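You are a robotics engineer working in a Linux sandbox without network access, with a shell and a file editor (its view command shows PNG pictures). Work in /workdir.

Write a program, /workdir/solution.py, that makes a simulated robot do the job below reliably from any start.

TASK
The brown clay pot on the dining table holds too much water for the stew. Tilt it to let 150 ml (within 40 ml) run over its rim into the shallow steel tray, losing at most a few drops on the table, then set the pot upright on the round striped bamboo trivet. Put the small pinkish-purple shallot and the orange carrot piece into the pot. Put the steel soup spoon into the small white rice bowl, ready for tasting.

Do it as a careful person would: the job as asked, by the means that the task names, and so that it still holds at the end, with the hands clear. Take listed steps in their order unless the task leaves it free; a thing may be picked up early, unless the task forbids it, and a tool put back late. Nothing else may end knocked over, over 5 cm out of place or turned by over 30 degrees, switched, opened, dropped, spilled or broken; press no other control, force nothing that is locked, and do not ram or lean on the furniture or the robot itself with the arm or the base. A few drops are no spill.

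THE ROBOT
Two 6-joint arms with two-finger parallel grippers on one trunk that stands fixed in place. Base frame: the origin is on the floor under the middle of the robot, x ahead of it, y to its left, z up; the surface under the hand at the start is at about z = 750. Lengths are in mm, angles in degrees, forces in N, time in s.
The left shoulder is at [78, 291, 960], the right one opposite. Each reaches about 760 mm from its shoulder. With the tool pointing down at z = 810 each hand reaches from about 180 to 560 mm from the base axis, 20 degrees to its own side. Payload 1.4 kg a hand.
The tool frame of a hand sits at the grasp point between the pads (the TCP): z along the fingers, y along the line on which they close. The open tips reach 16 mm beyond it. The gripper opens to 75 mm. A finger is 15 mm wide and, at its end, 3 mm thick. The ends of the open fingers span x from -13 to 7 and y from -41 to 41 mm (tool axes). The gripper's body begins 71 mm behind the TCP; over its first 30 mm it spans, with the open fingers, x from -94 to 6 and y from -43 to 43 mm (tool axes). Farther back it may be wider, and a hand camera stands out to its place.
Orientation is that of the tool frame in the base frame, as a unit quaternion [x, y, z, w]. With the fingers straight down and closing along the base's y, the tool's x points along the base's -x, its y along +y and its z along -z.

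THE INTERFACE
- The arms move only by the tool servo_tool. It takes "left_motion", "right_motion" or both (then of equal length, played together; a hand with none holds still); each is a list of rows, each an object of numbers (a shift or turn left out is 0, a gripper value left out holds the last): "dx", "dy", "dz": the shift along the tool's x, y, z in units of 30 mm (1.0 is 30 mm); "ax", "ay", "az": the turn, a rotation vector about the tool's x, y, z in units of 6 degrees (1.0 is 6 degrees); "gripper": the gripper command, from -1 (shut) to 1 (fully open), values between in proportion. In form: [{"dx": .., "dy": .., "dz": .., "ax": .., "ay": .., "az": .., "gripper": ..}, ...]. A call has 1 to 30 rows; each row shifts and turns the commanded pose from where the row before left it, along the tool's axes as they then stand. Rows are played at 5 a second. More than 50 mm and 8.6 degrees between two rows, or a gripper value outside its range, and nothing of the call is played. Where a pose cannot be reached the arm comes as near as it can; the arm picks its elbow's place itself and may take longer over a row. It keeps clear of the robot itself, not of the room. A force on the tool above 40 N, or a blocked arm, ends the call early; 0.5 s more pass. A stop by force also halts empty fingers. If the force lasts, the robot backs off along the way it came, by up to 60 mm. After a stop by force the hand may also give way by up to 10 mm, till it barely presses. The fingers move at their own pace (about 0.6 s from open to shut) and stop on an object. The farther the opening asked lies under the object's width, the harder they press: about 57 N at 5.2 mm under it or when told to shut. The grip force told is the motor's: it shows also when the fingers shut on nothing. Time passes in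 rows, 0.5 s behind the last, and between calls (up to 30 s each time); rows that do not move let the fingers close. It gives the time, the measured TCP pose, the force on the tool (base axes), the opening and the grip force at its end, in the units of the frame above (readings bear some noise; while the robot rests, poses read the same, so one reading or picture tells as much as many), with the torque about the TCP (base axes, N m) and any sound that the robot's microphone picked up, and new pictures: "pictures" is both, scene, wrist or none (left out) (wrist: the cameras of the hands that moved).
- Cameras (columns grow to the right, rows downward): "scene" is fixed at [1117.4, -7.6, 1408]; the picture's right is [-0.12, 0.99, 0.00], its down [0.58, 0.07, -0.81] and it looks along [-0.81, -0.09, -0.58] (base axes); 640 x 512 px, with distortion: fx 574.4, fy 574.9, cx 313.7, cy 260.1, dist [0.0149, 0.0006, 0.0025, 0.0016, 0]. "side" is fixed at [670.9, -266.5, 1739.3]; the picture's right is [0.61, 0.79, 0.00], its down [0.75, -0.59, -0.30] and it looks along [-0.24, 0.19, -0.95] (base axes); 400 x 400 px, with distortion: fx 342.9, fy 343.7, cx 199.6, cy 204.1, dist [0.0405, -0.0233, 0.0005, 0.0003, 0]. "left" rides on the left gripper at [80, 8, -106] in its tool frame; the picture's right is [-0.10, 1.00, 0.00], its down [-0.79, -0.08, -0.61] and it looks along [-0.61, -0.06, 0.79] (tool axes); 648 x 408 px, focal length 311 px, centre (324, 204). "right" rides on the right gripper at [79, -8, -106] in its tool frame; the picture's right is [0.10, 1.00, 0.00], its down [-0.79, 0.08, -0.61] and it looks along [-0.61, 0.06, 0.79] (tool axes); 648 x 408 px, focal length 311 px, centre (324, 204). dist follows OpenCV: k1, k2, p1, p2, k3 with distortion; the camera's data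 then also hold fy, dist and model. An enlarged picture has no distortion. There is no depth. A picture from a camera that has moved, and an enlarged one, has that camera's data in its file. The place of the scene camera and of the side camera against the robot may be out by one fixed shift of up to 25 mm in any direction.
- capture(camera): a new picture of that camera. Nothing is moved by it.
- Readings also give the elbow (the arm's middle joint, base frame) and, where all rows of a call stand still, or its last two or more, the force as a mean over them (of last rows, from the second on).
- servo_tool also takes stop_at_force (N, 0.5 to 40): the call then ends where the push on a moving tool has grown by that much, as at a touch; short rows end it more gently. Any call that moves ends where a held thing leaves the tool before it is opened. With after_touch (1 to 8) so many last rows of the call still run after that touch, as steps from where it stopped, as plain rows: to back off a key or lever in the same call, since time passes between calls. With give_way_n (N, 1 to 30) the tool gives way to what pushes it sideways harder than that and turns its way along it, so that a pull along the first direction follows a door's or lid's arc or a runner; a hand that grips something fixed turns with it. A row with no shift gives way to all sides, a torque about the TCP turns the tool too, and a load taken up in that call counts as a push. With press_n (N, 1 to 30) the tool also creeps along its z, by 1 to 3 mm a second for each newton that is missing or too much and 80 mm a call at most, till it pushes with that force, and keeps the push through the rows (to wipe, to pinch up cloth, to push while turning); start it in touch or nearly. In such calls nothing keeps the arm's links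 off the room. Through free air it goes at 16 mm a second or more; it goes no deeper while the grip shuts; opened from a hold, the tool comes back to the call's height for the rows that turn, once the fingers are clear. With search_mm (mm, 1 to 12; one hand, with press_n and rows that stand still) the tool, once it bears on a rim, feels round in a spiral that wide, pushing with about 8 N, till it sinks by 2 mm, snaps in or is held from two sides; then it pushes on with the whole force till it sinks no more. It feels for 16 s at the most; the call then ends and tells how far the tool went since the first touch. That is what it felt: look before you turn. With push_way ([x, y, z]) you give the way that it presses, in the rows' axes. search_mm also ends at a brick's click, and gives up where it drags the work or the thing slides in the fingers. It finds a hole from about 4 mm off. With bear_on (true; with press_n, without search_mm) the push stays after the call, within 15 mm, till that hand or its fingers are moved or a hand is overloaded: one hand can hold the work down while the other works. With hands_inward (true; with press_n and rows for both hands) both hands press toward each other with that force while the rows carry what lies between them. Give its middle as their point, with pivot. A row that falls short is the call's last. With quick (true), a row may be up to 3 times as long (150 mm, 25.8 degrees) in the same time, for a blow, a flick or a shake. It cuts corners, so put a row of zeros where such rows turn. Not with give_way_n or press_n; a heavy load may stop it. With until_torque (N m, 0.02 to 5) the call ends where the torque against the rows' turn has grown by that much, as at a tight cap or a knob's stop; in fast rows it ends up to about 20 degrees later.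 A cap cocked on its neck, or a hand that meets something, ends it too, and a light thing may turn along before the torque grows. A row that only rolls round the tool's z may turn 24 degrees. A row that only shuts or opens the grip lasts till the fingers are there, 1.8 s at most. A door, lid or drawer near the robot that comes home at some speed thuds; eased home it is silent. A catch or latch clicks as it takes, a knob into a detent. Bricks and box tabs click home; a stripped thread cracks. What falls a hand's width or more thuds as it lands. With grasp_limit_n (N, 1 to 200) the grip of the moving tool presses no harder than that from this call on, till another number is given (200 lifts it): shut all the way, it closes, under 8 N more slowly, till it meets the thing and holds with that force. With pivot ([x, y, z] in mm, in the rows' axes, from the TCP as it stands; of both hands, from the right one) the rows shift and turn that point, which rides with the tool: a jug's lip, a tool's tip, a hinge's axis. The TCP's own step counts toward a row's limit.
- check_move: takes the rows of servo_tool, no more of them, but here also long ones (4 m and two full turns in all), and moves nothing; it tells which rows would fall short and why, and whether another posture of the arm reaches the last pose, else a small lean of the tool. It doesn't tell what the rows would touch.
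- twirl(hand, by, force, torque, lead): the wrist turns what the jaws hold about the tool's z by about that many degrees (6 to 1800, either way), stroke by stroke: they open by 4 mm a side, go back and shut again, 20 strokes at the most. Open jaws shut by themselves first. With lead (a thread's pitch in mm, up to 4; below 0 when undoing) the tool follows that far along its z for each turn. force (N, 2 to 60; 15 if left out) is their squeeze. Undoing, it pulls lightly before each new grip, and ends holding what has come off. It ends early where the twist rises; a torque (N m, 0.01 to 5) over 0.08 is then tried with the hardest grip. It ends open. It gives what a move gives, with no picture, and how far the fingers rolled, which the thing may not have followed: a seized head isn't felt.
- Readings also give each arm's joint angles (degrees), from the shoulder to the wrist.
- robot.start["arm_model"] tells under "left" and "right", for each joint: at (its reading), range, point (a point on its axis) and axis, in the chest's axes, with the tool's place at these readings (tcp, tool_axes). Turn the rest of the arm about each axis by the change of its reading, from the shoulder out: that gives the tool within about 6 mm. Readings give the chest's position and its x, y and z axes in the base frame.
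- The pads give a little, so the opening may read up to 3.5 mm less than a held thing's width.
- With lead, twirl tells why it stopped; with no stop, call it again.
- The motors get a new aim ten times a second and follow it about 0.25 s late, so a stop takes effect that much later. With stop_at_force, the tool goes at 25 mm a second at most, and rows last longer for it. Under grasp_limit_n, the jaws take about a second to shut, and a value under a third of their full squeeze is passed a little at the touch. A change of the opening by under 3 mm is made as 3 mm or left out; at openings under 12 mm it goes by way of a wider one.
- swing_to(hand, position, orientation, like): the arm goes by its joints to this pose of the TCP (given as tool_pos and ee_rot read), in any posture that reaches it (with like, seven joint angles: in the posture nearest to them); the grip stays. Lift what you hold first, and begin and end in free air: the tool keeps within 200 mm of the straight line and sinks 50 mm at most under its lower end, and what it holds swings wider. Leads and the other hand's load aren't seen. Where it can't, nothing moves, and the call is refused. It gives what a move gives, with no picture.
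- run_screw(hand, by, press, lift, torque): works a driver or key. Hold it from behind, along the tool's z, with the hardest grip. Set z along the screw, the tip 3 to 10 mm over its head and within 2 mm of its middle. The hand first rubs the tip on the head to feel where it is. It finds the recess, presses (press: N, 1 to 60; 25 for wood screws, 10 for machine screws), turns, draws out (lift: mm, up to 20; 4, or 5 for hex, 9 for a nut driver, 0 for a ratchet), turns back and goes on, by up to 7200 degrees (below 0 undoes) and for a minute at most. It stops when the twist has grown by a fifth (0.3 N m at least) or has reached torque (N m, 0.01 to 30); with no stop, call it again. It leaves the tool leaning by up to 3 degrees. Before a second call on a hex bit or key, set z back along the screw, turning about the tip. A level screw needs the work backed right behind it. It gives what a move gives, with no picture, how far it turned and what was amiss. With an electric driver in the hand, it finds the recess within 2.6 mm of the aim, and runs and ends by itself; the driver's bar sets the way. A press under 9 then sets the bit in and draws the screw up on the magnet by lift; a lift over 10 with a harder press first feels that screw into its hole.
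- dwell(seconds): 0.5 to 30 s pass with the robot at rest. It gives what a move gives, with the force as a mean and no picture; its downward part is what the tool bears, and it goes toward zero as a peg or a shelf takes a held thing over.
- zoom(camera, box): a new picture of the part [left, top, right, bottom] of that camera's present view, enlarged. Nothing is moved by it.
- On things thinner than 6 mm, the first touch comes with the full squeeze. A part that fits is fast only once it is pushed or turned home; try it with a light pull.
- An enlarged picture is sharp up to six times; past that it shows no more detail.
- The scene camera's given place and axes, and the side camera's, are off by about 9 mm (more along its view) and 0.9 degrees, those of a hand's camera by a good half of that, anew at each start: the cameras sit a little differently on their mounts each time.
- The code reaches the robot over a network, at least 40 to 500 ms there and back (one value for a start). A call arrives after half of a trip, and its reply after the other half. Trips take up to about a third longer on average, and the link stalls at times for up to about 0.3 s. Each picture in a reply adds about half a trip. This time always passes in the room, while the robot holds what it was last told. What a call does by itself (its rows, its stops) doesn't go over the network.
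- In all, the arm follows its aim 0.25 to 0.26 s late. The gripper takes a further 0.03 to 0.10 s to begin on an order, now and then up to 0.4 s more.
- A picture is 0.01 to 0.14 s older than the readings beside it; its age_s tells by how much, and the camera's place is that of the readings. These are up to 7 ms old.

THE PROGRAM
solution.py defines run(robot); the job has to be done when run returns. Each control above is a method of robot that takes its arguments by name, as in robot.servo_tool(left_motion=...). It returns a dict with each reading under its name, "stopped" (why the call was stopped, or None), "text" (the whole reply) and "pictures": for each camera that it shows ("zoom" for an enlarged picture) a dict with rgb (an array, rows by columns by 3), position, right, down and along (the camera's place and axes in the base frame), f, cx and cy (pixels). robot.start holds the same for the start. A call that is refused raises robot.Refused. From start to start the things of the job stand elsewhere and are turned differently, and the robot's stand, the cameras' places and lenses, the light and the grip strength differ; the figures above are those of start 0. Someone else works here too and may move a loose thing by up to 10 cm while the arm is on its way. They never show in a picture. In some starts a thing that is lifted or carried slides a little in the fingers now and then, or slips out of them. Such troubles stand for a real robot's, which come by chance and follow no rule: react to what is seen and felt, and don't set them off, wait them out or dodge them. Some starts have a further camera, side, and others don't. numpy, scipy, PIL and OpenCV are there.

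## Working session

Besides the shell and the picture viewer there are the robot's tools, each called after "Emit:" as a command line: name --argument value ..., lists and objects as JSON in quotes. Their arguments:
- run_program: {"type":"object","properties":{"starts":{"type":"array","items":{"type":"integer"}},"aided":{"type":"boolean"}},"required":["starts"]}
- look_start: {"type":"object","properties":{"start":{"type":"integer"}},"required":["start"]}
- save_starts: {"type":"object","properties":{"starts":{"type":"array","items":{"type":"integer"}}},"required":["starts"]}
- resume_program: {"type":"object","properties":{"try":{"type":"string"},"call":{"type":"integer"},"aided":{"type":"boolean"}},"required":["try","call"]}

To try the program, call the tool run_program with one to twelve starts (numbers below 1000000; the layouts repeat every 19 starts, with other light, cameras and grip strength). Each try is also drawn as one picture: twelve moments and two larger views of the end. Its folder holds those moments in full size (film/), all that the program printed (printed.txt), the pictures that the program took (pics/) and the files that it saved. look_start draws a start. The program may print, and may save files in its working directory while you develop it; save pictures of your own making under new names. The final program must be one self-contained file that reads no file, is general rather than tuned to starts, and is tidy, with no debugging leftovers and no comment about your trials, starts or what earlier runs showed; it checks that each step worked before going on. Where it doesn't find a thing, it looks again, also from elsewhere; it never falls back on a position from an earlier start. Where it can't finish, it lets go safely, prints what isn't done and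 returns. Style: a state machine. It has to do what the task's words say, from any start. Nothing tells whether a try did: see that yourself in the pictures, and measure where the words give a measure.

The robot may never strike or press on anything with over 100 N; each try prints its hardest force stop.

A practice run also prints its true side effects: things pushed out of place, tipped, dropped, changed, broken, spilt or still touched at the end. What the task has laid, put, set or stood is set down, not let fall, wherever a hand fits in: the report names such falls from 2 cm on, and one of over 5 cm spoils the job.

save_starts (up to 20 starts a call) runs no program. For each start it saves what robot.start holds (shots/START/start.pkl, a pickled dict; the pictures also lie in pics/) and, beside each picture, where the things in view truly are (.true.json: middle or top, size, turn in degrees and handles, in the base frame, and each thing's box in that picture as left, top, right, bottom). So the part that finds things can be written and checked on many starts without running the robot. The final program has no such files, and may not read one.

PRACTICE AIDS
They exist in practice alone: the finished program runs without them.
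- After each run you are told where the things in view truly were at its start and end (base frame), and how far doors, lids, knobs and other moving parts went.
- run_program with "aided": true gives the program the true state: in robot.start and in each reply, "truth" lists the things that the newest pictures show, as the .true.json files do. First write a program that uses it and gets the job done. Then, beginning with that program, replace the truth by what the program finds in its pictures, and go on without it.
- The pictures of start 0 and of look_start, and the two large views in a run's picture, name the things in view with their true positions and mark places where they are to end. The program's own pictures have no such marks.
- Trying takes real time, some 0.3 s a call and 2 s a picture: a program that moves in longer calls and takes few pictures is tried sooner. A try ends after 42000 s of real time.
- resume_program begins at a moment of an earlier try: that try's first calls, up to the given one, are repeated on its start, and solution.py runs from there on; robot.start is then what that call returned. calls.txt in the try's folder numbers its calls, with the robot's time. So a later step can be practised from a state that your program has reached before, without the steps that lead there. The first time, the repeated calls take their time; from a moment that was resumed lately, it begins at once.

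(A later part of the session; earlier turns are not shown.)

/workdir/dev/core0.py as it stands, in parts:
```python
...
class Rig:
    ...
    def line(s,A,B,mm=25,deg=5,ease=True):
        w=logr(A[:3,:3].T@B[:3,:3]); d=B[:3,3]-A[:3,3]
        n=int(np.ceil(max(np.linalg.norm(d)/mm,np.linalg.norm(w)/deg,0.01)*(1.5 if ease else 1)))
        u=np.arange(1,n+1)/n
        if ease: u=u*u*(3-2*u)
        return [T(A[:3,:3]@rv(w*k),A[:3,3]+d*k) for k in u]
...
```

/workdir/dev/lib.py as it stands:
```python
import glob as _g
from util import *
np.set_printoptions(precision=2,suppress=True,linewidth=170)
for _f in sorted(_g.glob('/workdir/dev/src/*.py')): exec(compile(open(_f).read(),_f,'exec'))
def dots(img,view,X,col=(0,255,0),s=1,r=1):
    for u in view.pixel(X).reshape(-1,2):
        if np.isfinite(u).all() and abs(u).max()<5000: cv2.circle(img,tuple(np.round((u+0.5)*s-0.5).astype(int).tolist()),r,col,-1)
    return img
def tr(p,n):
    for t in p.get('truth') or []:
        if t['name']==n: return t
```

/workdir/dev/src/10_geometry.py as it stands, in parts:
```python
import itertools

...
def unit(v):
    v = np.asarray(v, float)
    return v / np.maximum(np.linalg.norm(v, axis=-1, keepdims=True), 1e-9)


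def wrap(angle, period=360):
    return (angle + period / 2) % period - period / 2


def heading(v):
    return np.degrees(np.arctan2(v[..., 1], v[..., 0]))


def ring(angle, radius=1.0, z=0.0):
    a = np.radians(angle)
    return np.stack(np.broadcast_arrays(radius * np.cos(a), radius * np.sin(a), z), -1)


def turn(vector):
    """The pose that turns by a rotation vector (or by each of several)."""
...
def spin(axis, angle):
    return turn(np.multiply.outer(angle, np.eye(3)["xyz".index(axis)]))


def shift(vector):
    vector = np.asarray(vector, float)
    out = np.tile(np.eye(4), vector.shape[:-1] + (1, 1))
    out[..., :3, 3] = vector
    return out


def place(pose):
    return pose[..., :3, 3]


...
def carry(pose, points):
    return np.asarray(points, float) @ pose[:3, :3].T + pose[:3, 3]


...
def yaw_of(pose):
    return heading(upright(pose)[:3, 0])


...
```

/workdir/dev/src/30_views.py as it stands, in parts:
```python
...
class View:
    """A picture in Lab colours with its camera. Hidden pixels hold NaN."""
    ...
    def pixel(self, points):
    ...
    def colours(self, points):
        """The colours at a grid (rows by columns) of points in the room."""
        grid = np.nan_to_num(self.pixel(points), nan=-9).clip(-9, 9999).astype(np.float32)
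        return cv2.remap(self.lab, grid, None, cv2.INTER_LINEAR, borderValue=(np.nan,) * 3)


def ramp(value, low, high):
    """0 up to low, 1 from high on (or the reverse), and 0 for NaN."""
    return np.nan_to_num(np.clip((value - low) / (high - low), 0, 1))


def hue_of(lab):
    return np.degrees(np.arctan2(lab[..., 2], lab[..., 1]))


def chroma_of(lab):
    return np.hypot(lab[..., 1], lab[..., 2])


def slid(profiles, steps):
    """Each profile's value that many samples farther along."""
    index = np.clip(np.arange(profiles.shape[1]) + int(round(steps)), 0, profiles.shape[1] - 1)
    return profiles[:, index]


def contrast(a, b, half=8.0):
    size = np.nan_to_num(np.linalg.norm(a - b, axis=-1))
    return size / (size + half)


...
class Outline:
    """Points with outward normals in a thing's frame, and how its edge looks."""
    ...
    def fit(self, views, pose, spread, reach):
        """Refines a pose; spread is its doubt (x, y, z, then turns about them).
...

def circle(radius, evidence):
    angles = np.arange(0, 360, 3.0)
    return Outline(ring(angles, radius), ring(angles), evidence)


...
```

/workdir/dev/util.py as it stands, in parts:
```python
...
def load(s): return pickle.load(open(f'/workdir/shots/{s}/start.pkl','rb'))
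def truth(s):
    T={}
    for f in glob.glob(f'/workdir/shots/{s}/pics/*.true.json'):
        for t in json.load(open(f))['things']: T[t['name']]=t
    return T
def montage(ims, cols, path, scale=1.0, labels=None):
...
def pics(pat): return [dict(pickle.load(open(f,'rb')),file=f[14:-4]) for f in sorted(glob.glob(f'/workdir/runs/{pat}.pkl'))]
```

View /workdir/view/a.png

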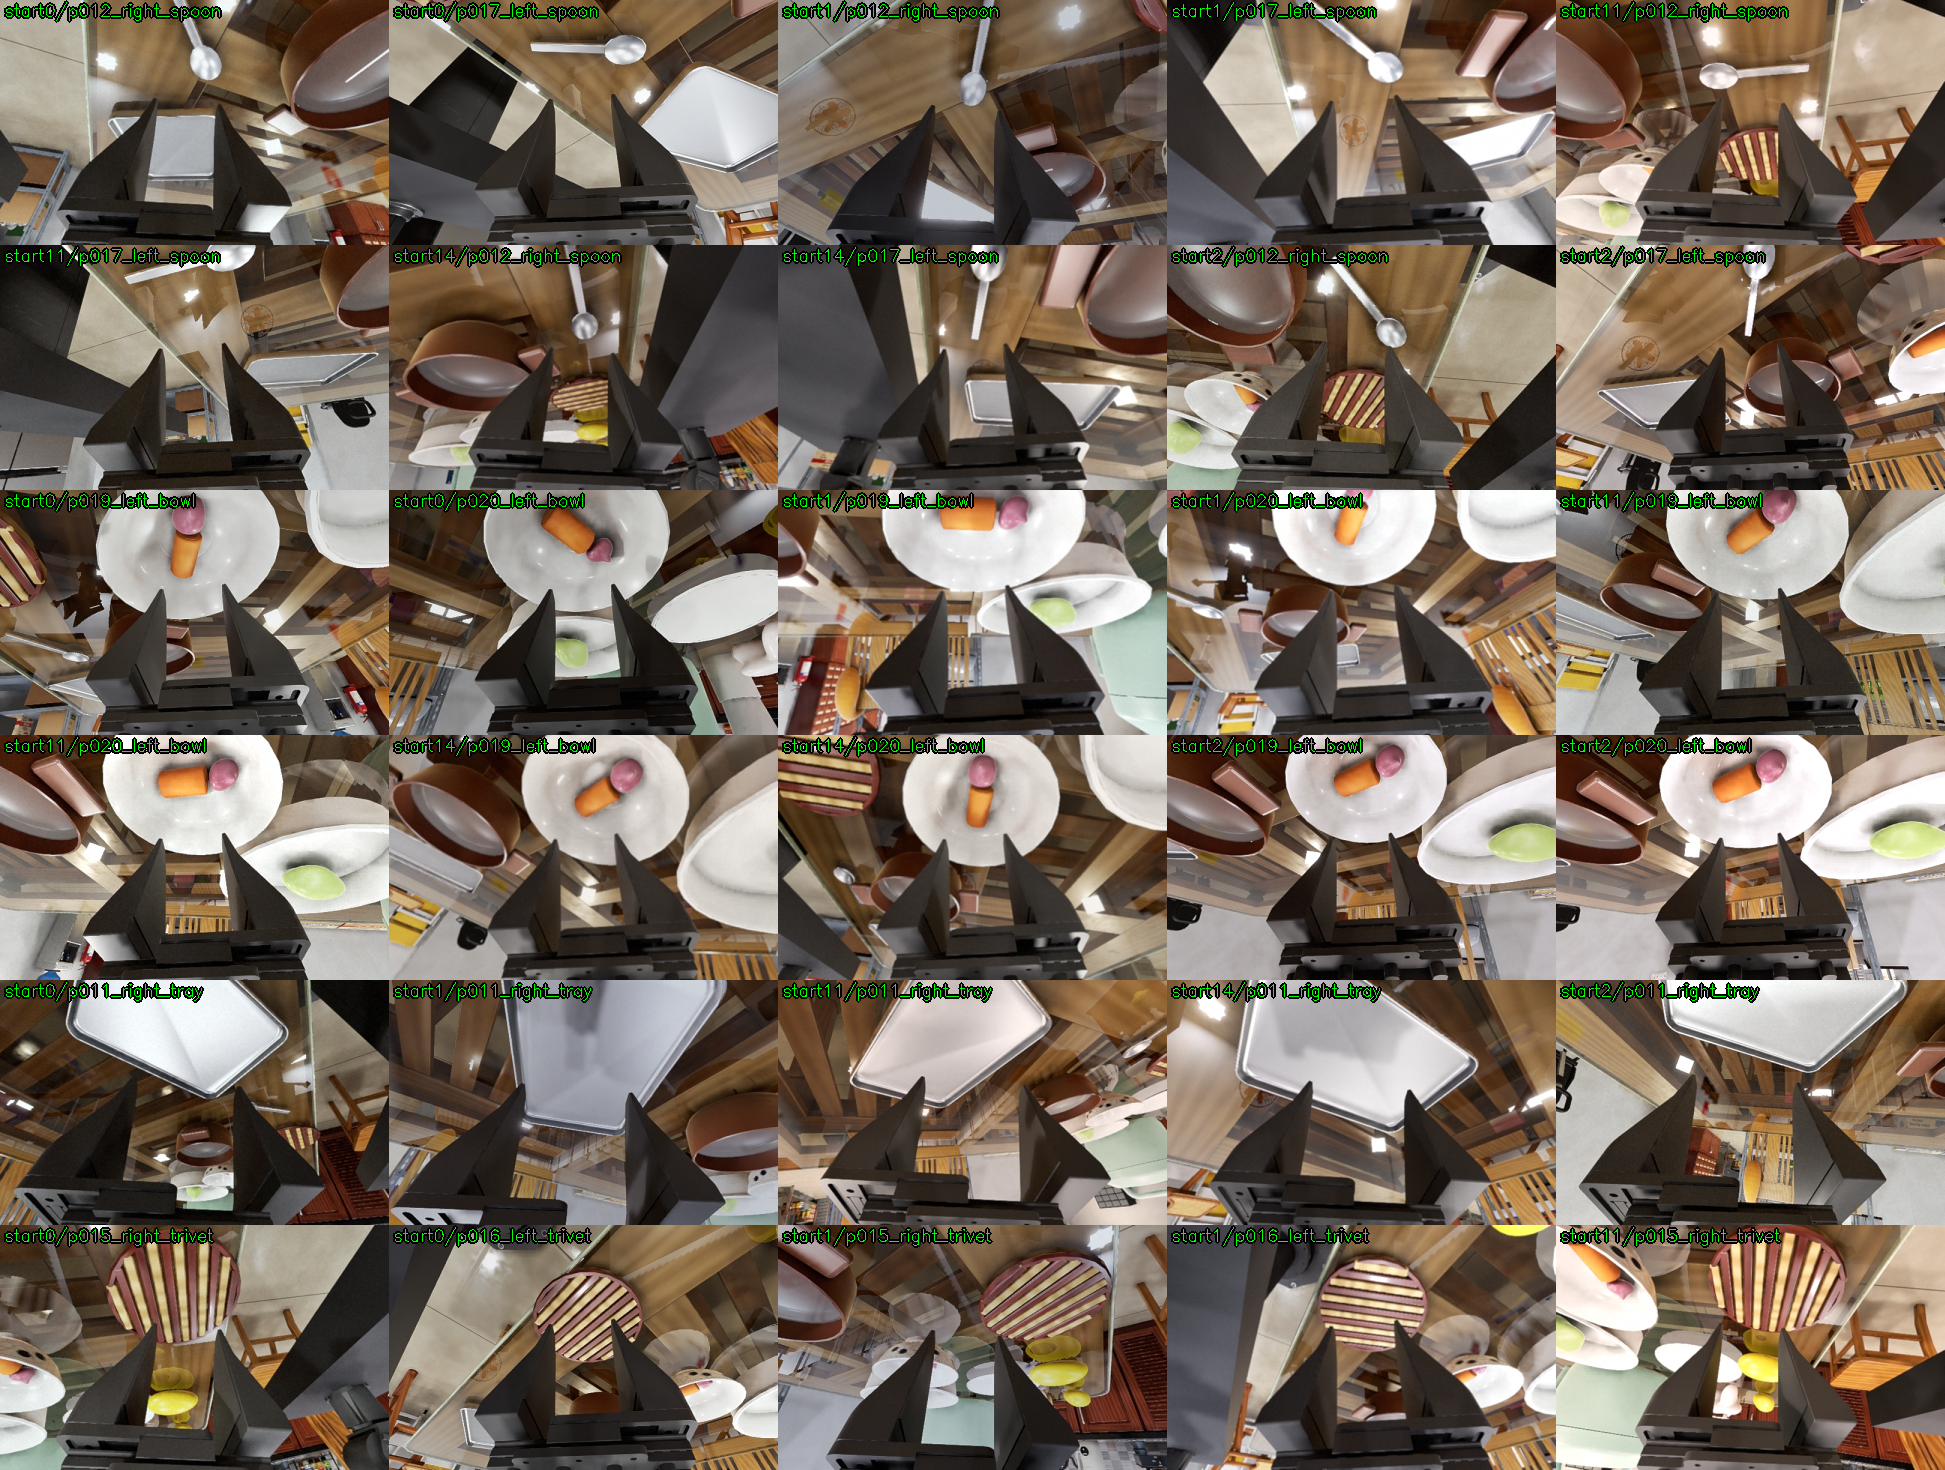

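```bash
cd /workdir/dev; cat > t7.py <<'EOF'
from lib import *
def rect(p,c,yaw,hx,hy,s=3):
    v=View(p); gx,gy=np.meshgrid(np.arange(-hx,hx,1/s),np.arange(-hy,hy,1/s))
    P=carry(shift(c)@spin('z',yaw),np.stack([gx,-gy,0*gx],-1))
    g=np.nan_to_num(v.pixel(P),nan=-9).astype(np.float32)
    im=cv2.remap(p['rgb'],g,None,cv2.INTER_CUBIC)
    for k in range(-200,201,20):
        cv2.line(im,(int((k+hx)*s),0),(int((k+hx)*s),6),(0,255,0)); cv2.line(im,(0,int((k+hy)*s)),(6,int((k+hy)*s)),(0,255,0))
    return im
if __name__=='__main__':
    ims=[];lab=[]
    for p in pics('005*/p0*zscene_spoon'):
        t=tr(p,'soup spoon'); ims.append(rect(p,t['centre'][:2]+[755],t['yaw'],105,50,3)); lab.append(p['file'][4:12])
    for p in pics('005*/p0*zscene_bowl')[:4]:
        t=tr(p,'rice bowl'); ims.append(rect(p,t['centre'][:2]+[813],0,105,100,3)[::1]); lab.append(p['file'][4:12])
    montage(ims[:8],3,'../view/a.png',1,lab)
    montage(ims[8:11],3,'../view/b.png',1,lab[8:])
    a=cv2.imread('../view/a.png'); b=cv2.imread('../view/b.png'); cv2.imwrite('../view/a.png',np.vstack([a,b]))
EOF
python3 t7.py
```

```text
(no output)
```

View /workdir/view/a.png

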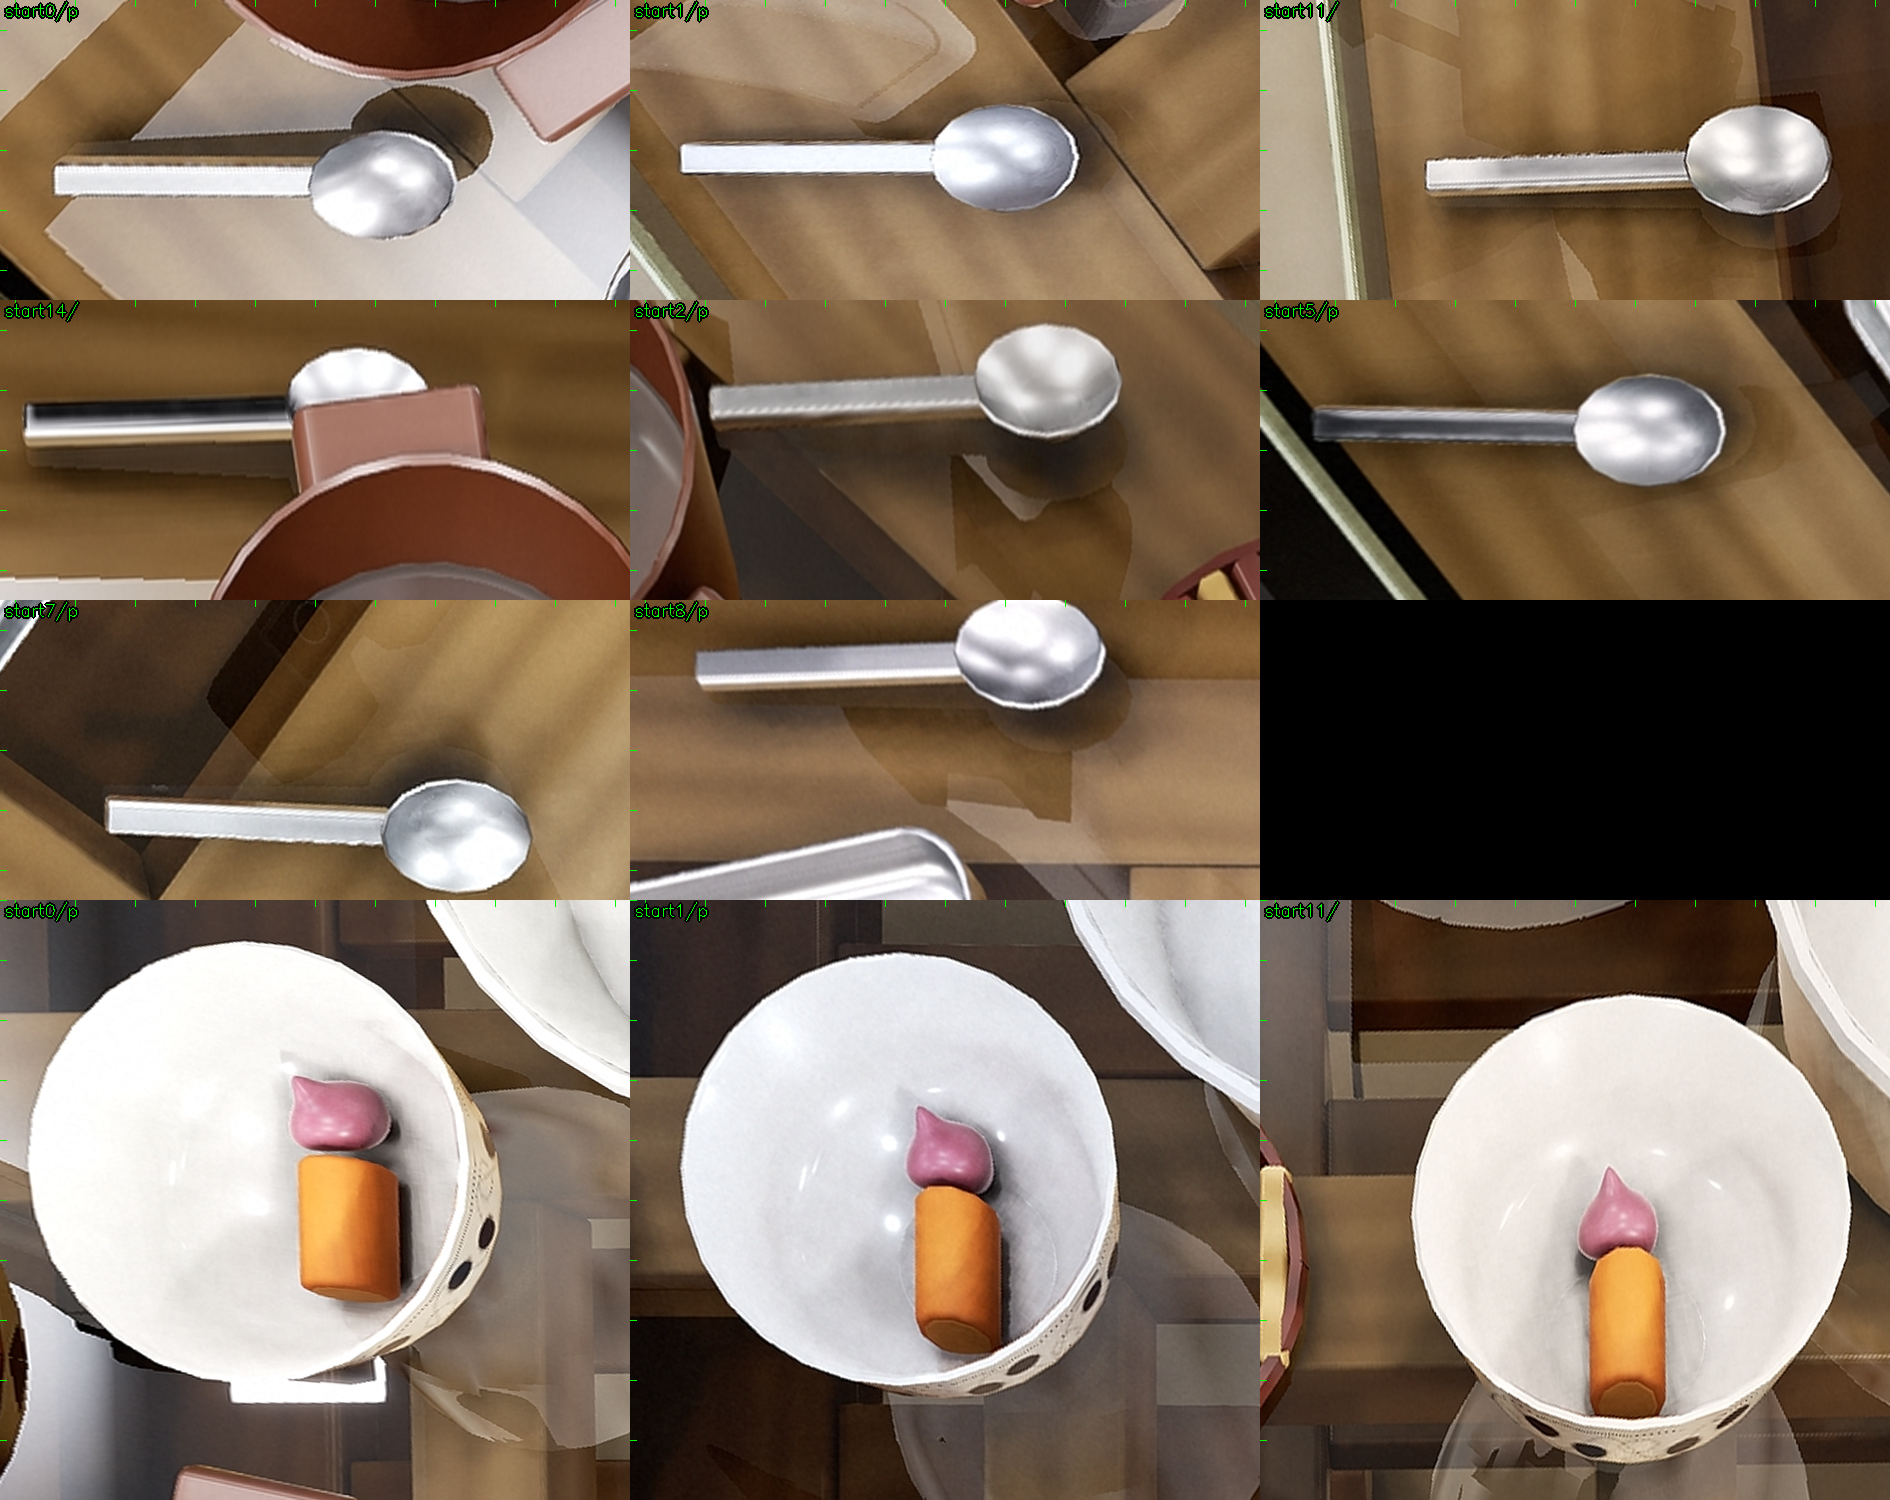

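```bash
cd /workdir/dev; python3 - <<'EOF'
s=open('src/30_views.py').read()
i=s.index('def circle(')
open('src/30_views.py','w').write(s[:i].rstrip()+'\n')
EOF
cat > src/35_things.py <<'EOF'


# ----------------------------------------------------------------------------
# What the things look like. The frame of each is at the middle of its top.
# ----------------------------------------------------------------------------

TABLE = 750.0
POT_RIM, POT_WALL, POT_HEIGHT = 73.5, 2.7, 60.0
BOWL_RIM, BOWL_HEIGHT = 72.0, 63.0
TRIVET_RIM, TRIVET_HEIGHT = 82.0, 8.0
TRAY_HALF, TRAY_CORNER, TRAY_HEIGHT = np.array([130.0, 90.0, 0.0]), 16.0, 18.0


def clay(lab):
    return ramp(lab[..., 1], 5, 11) * ramp(hue_of(lab), 64, 54) * ramp(hue_of(lab), 5, 20)


def neutral(lab):
    return ramp(chroma_of(lab), 17, 10)


def white(lab):
    return neutral(lab) * ramp(lab[..., 0], 45, 62)


def steel(lab):
    return neutral(lab) * ramp(lab[..., 0], 25, 45)


def maroon(lab):
    return ramp(lab[..., 1], 5, 11) * ramp(hue_of(lab), 52, 40) * ramp(lab[..., 0], 62, 50)


def straw(lab):
    return ramp(lab[..., 2], 12, 22) * ramp(lab[..., 0], 45, 58) * ramp(hue_of(lab), 62, 72)


def widened(plan, size):
    return cv2.dilate(plan.astype(np.float32), np.ones((size, size), np.uint8))


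def step_across(profiles, step):
    return contrast(slid(profiles, -0.55 / step), slid(profiles, 0.55 / step))


def pot_edge(profiles, step):
    """The rim is a narrow band of clay with an edge on both sides."""
    middle = step_across(profiles, step)
    inner, outer = slid(middle, -POT_WALL / 2 / step), slid(middle, POT_WALL / 2 / step)
    band = 0.3 * (inner + outer) + 0.8 * np.sqrt(inner * outer) - 0.4 * middle
    return ramp(profiles[..., 1], 3, 8) * ramp(hue_of(profiles), 68, 55) * band.clip(0)


def bounded(tint, inset):
    """The edge of a patch of one tint, judged by the colours near it."""
    def evidence(profiles, step):
        inside, outside = tint(slid(profiles, -inset / step)), tint(slid(profiles, inset / step))
        return step_across(profiles, step) * inside * (1 - 0.5 * outside)
    return evidence


def circle(radius, evidence):
    angles = np.arange(0, 360, 3.0)
    return Outline(ring(angles, radius), ring(angles), evidence)


def tray_outline():
    points, normals = [], []
    core = TRAY_HALF - [TRAY_CORNER, TRAY_CORNER, 0]
    corners = [core * [x, y, 0] for x, y in ((1, 1), (-1, 1), (-1, -1), (1, -1))]
    for k, corner in enumerate(corners):
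        arc = 90.0 * k + np.array([15, 45, 75])
        side = np.linspace(corner, corners[(k + 1) % 4], 28 if k % 2 == 0 else 20)
        normals += [ring(arc), np.tile(ring(90.0 * k + 90), (len(side), 1))]
        points += [np.tile(corner, (3, 1)), side]
    normals = np.vstack(normals)
    return Outline(np.vstack(points) + TRAY_CORNER * normals, normals, bounded(steel, 1.0))


def spoon_outline():
    """The scoop lies at +x, and the handle slopes from it down to the table."""
    arc = np.linspace(-155, 155, 24)
    points = [ring(arc) * [23.5, 17.6, 0] + [44, 0, 0], [[-67, y, -5.5] for y in (-3, 0, 3)]]
    normals = [unit(ring(arc) / [23.5, 17.6, 1]), np.tile([-1.0, 0, 0], (3, 1))]
    for side in (-1, 1):
        points.append(np.linspace([-64, 5.3 * side, -5.5], [16, 5.3 * side, -1.0], 14))
        normals.append(np.tile([0, side, 0], (14, 1)))
    return Outline(np.vstack(points), np.vstack(normals), bounded(neutral, 1.2))


def patch(xs, ys):
    return np.array([[x, y, 0.0] for x in xs for y in ys])


@dataclass(frozen=True, eq=False)
class Kind:
    name: str
    height: float           # of its top over the table
    radius: float           # of the circle that holds it
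    outline: Outline
    tint: Callable          # how well each place of a plan view has its colour
    tinted: np.ndarray      # points that show that colour
    period: float = 0.0     # the turn after which it looks the same; 0 if round
    grain: float = 3.0      # mm a pixel in the plan view


AROUND = np.arange(0, 360, 15.0)
POT = Kind("pot", POT_HEIGHT, 112, circle(POT_RIM, pot_edge),
           lambda plan: widened(clay(plan), 3), ring(AROUND, POT_RIM))
BOWL = Kind("rice bowl", BOWL_HEIGHT, 73, circle(BOWL_RIM, bounded(white, 1.5)),
            white, ring(AROUND, 58))
TRIVET = Kind("trivet", TRIVET_HEIGHT - 2, 84, circle(TRIVET_RIM, bounded(maroon, 1.5)),
              lambda plan: widened(maroon(plan), 7) * widened(straw(plan), 9),
              np.vstack([ring(AROUND, 62), ring(AROUND[::3], 30)]))
TRAY = Kind("tray", TRAY_HEIGHT, 152, tray_outline(), steel,
            patch(np.linspace(-100, 100, 6), np.linspace(-60, 60, 4)), 180)
SPOON = Kind("spoon", 10.0, 70, spoon_outline(), lambda plan: widened(neutral(plan), 2),
             np.vstack([patch(np.linspace(-58, 14, 9), [0]), patch((32, 44, 56), (-8, 0, 8))]),
             360, 2.0)


def edge_plans(plan, bins=12):
    """For each of some directions, how clearly an edge faces that way near each place."""
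    seen = np.isfinite(plan[..., 0])
    lab = np.nan_to_num(plan) * np.float32([1, 1.5, 1.5])
    slope = (cv2.Scharr(lab, -1, 1, 0) + 1j * cv2.Scharr(lab, -1, 0, 1)) / 32
    doubled = (slope ** 2).sum(-1) * ndimage.binary_erosion(seen, np.ones((3, 3)))
    size = np.sqrt(np.abs(doubled))
    facing = [np.cos(np.angle(doubled) - 2 * np.pi * k / bins).clip(0) ** 3 for k in range(bins)]
    return [cv2.blur(widened(f * size / (size + 4), 3), (3, 3)) for f in facing], seen


def likely_poses(view, kind, middle, half, count=3):
    """Where a thing's outline and colour best match a plan view of the table."""
    margin = int(kind.radius / kind.grain) + 2
    xs, ys = (middle[k] + kind.grain * np.arange(-int(half[k] / kind.grain) - margin,
                                                 int(half[k] / kind.grain) + margin + 1) for k in (0, 1))
    plan = view.colours(np.stack(np.broadcast_arrays(xs, ys[:, None], TABLE + kind.height), -1))
    edges, seen = edge_plans(plan)
    edges = [np.where(seen, e, np.float32(0.15)) for e in edges]
    tint = np.where(seen, kind.tint(plan), 0.4).astype(np.float32)

    def mean_over(plans, points):
        cells = margin + np.rint(points[:, :2] / kind.grain).astype(int)
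        rows, columns = len(ys) - 2 * margin, len(xs) - 2 * margin
        return sum(p[y:y + rows, x:x + columns] for p, (x, y) in zip(plans, cells)) / len(cells)

    yaws, scores = np.arange(0, kind.period or 1, 5.0), []
    for yaw in yaws:
        turned = spin("z", yaw)
        bins = np.rint(heading(carry(turned, kind.outline.normals[::2])) / 180 * len(edges)).astype(int)
        scores.append(mean_over([edges[b % len(edges)] for b in bins], carry(turned, kind.outline.points[::2]))
                      * mean_over(itertools.repeat(tint), carry(turned, kind.tinted)))
    best, which = np.max(scores, 0), np.argmax(scores, 0)
    peaks = np.argwhere(best == widened(best, 2 * int(15 / kind.grain) + 1))
    peaks = peaks[np.argsort(-best[tuple(peaks.T)])[:count]]
    return [(shift([xs[x + margin], ys[y + margin], TABLE + kind.height]) @ spin("z", yaws[which[y, x]]),
             best[y, x]) for y, x in peaks]
EOF
sed -i 's/^import itertools$/import itertools\nfrom dataclasses import dataclass\nfrom typing import Callable/' src/10_geometry.py
cat >> lib.py <<'EOF'
KINDS={'clay pot':POT,'rice bowl':BOWL,'bamboo trivet':TRIVET,'steel tray':TRAY,'soup spoon':SPOON}
def true_pose(t,kind): return shift(t['centre'][:2]+[TABLE+kind.height])@spin('z',t['yaw'])
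def in_view(v,kind,P):
    u=v.pixel(carry(P,kind.outline.points)); H,W=v.lab.shape[:2]
    return np.mean((u[:,0]>0)&(u[:,0]<W)&(u[:,1]>0)&(u[:,1]<H))
EOF
cat > t8.py <<'EOF'
from lib import *
import time,sys
res={}
t0=time.time()
for s in range(19):
    S=load(s); T=truth(s)
    for cam,p in S['pictures'].items():
        v=View(p)
        for n,k in KINDS.items():
            P=true_pose(T[n],k); vis=in_view(v,k,P)
            c=likely_poses(v,k,(420,0),(280,460),4)
            tol=45 if cam in('scene','side') else 60
            hit=[sc for Q,sc in c if np.linalg.norm(place(Q)-place(P))<tol and (not k.period or abs(wrap(yaw_of(Q)-yaw_of(P),k.period))<20)]
            miss=[sc for Q,sc in c if np.linalg.norm(place(Q)-place(P))>=tol]
            res.setdefault((n,cam),[]).append((vis,max(hit+[0]),max(miss+[0])))
print(time.time()-t0)
for (n,cam),r in sorted(res.items()):
    print(n.split()[1],cam,' '.join(f"{int(100*h)}/{int(100*m)}"+('*' if h<=m else '') if v>0.7 else f"-/{int(100*m)}" for v,h,m in r))
EOF
python3 t8.py
```

```text
32.427364349365234
trivet left 70/12 51/16 70/16 43/16 -/13 -/15 -/22 70/9 -/13 -/16 -/15 70/12 67/18 50/14 -/13 -/12 69/16 -/13 -/22
trivet right 65/11 47/15 52/22 48/16 74/17 -/18 55/13 -/9 65/16 -/11 -/9 47/40 74/15 61/17 40/15 48/20 53/51 -/8 53/51
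trivet scene 51/9 66/12 69/12 65/21 73/12 57/15 48/9 54/12 65/17 47/16 61/11 47/8 74/26 19/6 67/8 68/14 56/17 58/12 70/23
trivet side 53/10 53/13 28/7 48/9 42/15 53/19 47/11 57/16 26/18 33/6 53/7 59/15 61/15 51/13 28/10 61/13 64/18 58/12 59/18
pot left 18/44* 24/38* 24/34* 0/34* 22/30* 51/35 30/30 0/34* 54/45 30/29 35/17 0/55* 41/38 27/46* 74/25 0/26* 24/40* 37/37 33/17
pot right 36/75* 22/48* 38/61* 39/43* 63/56 40/25 49/69* 53/16 61/67* 43/36 -/33 32/42* 44/65* 46/51* 58/37 45/49* 36/60* -/12 34/61*
pot scene 79/61 76/52 76/63 79/52 75/54 71/43 68/43 75/47 77/52 75/52 75/52 71/43 78/61 74/55 80/60 73/53 78/50 78/54 77/53
pot side 44/43 65/43 48/38 57/38 65/36 21/35* 62/40 63/40 27/19 53/29 38/36 52/46 62/48 61/41 49/29 55/45 68/46 53/42 60/47
bowl left 77/43 81/32 82/35 58/62* 35/55* 80/38 57/36 41/42* 73/39 81/32 84/36 70/46 47/41 50/36 84/32 63/38 79/41 64/39 83/38
bowl right 0/37* 33/20 0/49* 0/34* 26/32* 37/35 36/39* -/24 27/34* 28/32* -/42 0/21* 29/32* 0/23* 42/40 23/33* 0/48* -/29 0/28*
bowl scene 72/35 77/30 79/25 65/33 85/32 65/29 62/34 60/31 84/40 72/32 72/31 78/31 85/39 70/29 73/33 85/26 69/33 86/31 84/36
bowl side 83/33 86/27 80/28 85/27 85/30 66/27 85/32 86/29 82/36 83/33 77/33 84/31 84/30 84/29 69/31 85/30 84/37 80/28 83/28
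spoon left 84/58 78/51 75/61 83/54 77/55 0/56* -/54 79/50 -/53 80/57 79/52 77/58 77/57 83/55 -/54 63/51 80/57 85/56 81/54
spoon right 78/55 75/49 77/62 79/61 83/61 58/59* 73/57 80/52 78/57 74/55 -/58 63/57 76/57 71/53 81/55 77/53 81/60 -/58 80/58
spoon scene 69/55 73/54 76/51 61/57 74/55 63/51 70/55 77/55 75/53 70/55 67/53 76/50 78/55 67/55 53/54* 71/49 58/55 80/55 78/53
spoon side 73/51 69/51 72/45 73/45 64/54 51/54* 71/53 76/53 71/50 57/49 74/57 73/52 71/56 74/50 75/56 65/51 77/53 74/48 71/52
tray left -/33 46/39 -/32 -/33 -/37 -/32 -/33 46/36 -/32 -/33 -/32 -/38 -/48 -/28 -/30 -/32 -/35 -/31 -/31
tray right 59/28 27/37* 53/28 37/29 40/35 65/34 62/30 23/22 64/30 49/32 66/37 27/20 30/34* 34/25 59/35 50/29 41/45* 57/30 42/26
tray scene 77/58 81/32 72/32 77/61 82/33 78/37 82/36 83/44 78/41 78/38 78/40 80/38 81/38 79/31 76/38 77/37 78/57 81/28 78/30
tray side 78/37 76/26 74/30 74/29 75/34 78/43 80/34 77/34 76/35 77/35 76/35 78/40 81/34 80/31 35/34 80/35 82/33 75/34 77/26
```

```bash
cd /workdir/dev; cat > t9.py <<'EOF'
from lib import *
NAME={'pot':'clay pot','tray':'steel tray','trivet':'bamboo trivet','bowl':'rice bowl','spoon':'soup spoon'}
D=[];ims=[];lab=[]
for p in pics('005*/p0*zscene*'):
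    n=NAME[p['tag'].split('_')[1]]; k=KINDS[n]; P=true_pose(tr(p,n),k); v=View(p)
    Q,sc=likely_poses(v,k,place(P),(50,50),1)[0]
    Q,sup=k.outline.fit([v],Q,[15,15,15,.5,.5,3 if k.period else 0],8)
    D.append((p['file'].split('/')[0],list(NAME.values()).index(n),place(v.frame),place(Q),place(P),sup))
    ims.append(dots(p['rgb'].copy(),v,carry(Q,k.outline.points),r=2)); lab.append(f"{sc:.2f} {sup:.2f}")
print([f'{d[5]:.2f}' for d in D])
D=[d for d in D if d[5]>0.6]
runs=sorted(set(d[0] for d in D))
def res(x):
    out=[]
    for r,k,e,q,t,_ in D:
        c=x[10:].reshape(-1,6)[runs.index(r)]
        X=e+c[:3]+carry(turn(c[3:]),(q-e)*x[k]); d=X-t-[0,0,x[5+k]]; u=unit(q-e)
        out.append(d-u*(u@d)*0.85)
    return np.concatenate(out+[(x[10:].reshape(-1,6)/[15,15,15,.6,.6,.6]).ravel()*0.6,x[5:10]*0.5])
r=optimize.least_squares(res,np.r_[np.ones(5),np.zeros(5+6*len(runs))],loss='soft_l1')
print(list(NAME),np.round(r.x[:5],3).tolist(),r.x[5:10],np.sqrt(np.mean(r.fun**2))); print(r.x[10:].reshape(-1,6))
montage(ims[:5]+ims[15:25],5,'../view/a.png',0.6,lab[:5]+lab[15:25])
EOF
python3 t9.py
```

```text
['1.00', '0.87', '0.89', '0.94', '0.75', '1.00', '0.97', '0.88', '1.00', '1.00', '1.00', '0.97', '0.66', '1.00', '1.00', '0.99', '0.94', '0.76', '1.00', '0.73', '0.97', '0.94', '0.87', '0.94', '0.96', '1.00', '0.99', '0.96', '0.86', '0.96', '1.00', '0.98', '0.61', '0.76', '1.00', '1.00', '0.96', '0.79', '1.00', '1.00']
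['pot', 'tray', 'trivet', 'bowl', 'spoon'] [0.996, 0.999, 1.013, 0.999, 1.009] [ 0.34  0.14  0.09 -0.5   0.45] 0.6526734315215174
[[ 11.74  -5.81  -8.51  -0.75   0.08  -0.49]
 [  5.58 -10.03  -0.08   0.01  -0.35  -0.13]
 [ -7.12   9.35 -16.92   0.39   0.98  -0.24]
 [  5.02  17.82  -1.16   0.69  -0.05  -0.26]
 [ -0.71   3.1   -9.59  -0.12  -0.55  -0.77]
 [-12.82  -8.26 -30.55   0.36  -0.33   0.5 ]
 [ -5.29  -5.63 -23.77   0.15  -0.43   0.65]
 [  2.68  -4.02 -12.4   -0.09  -0.89  -0.66]]
```

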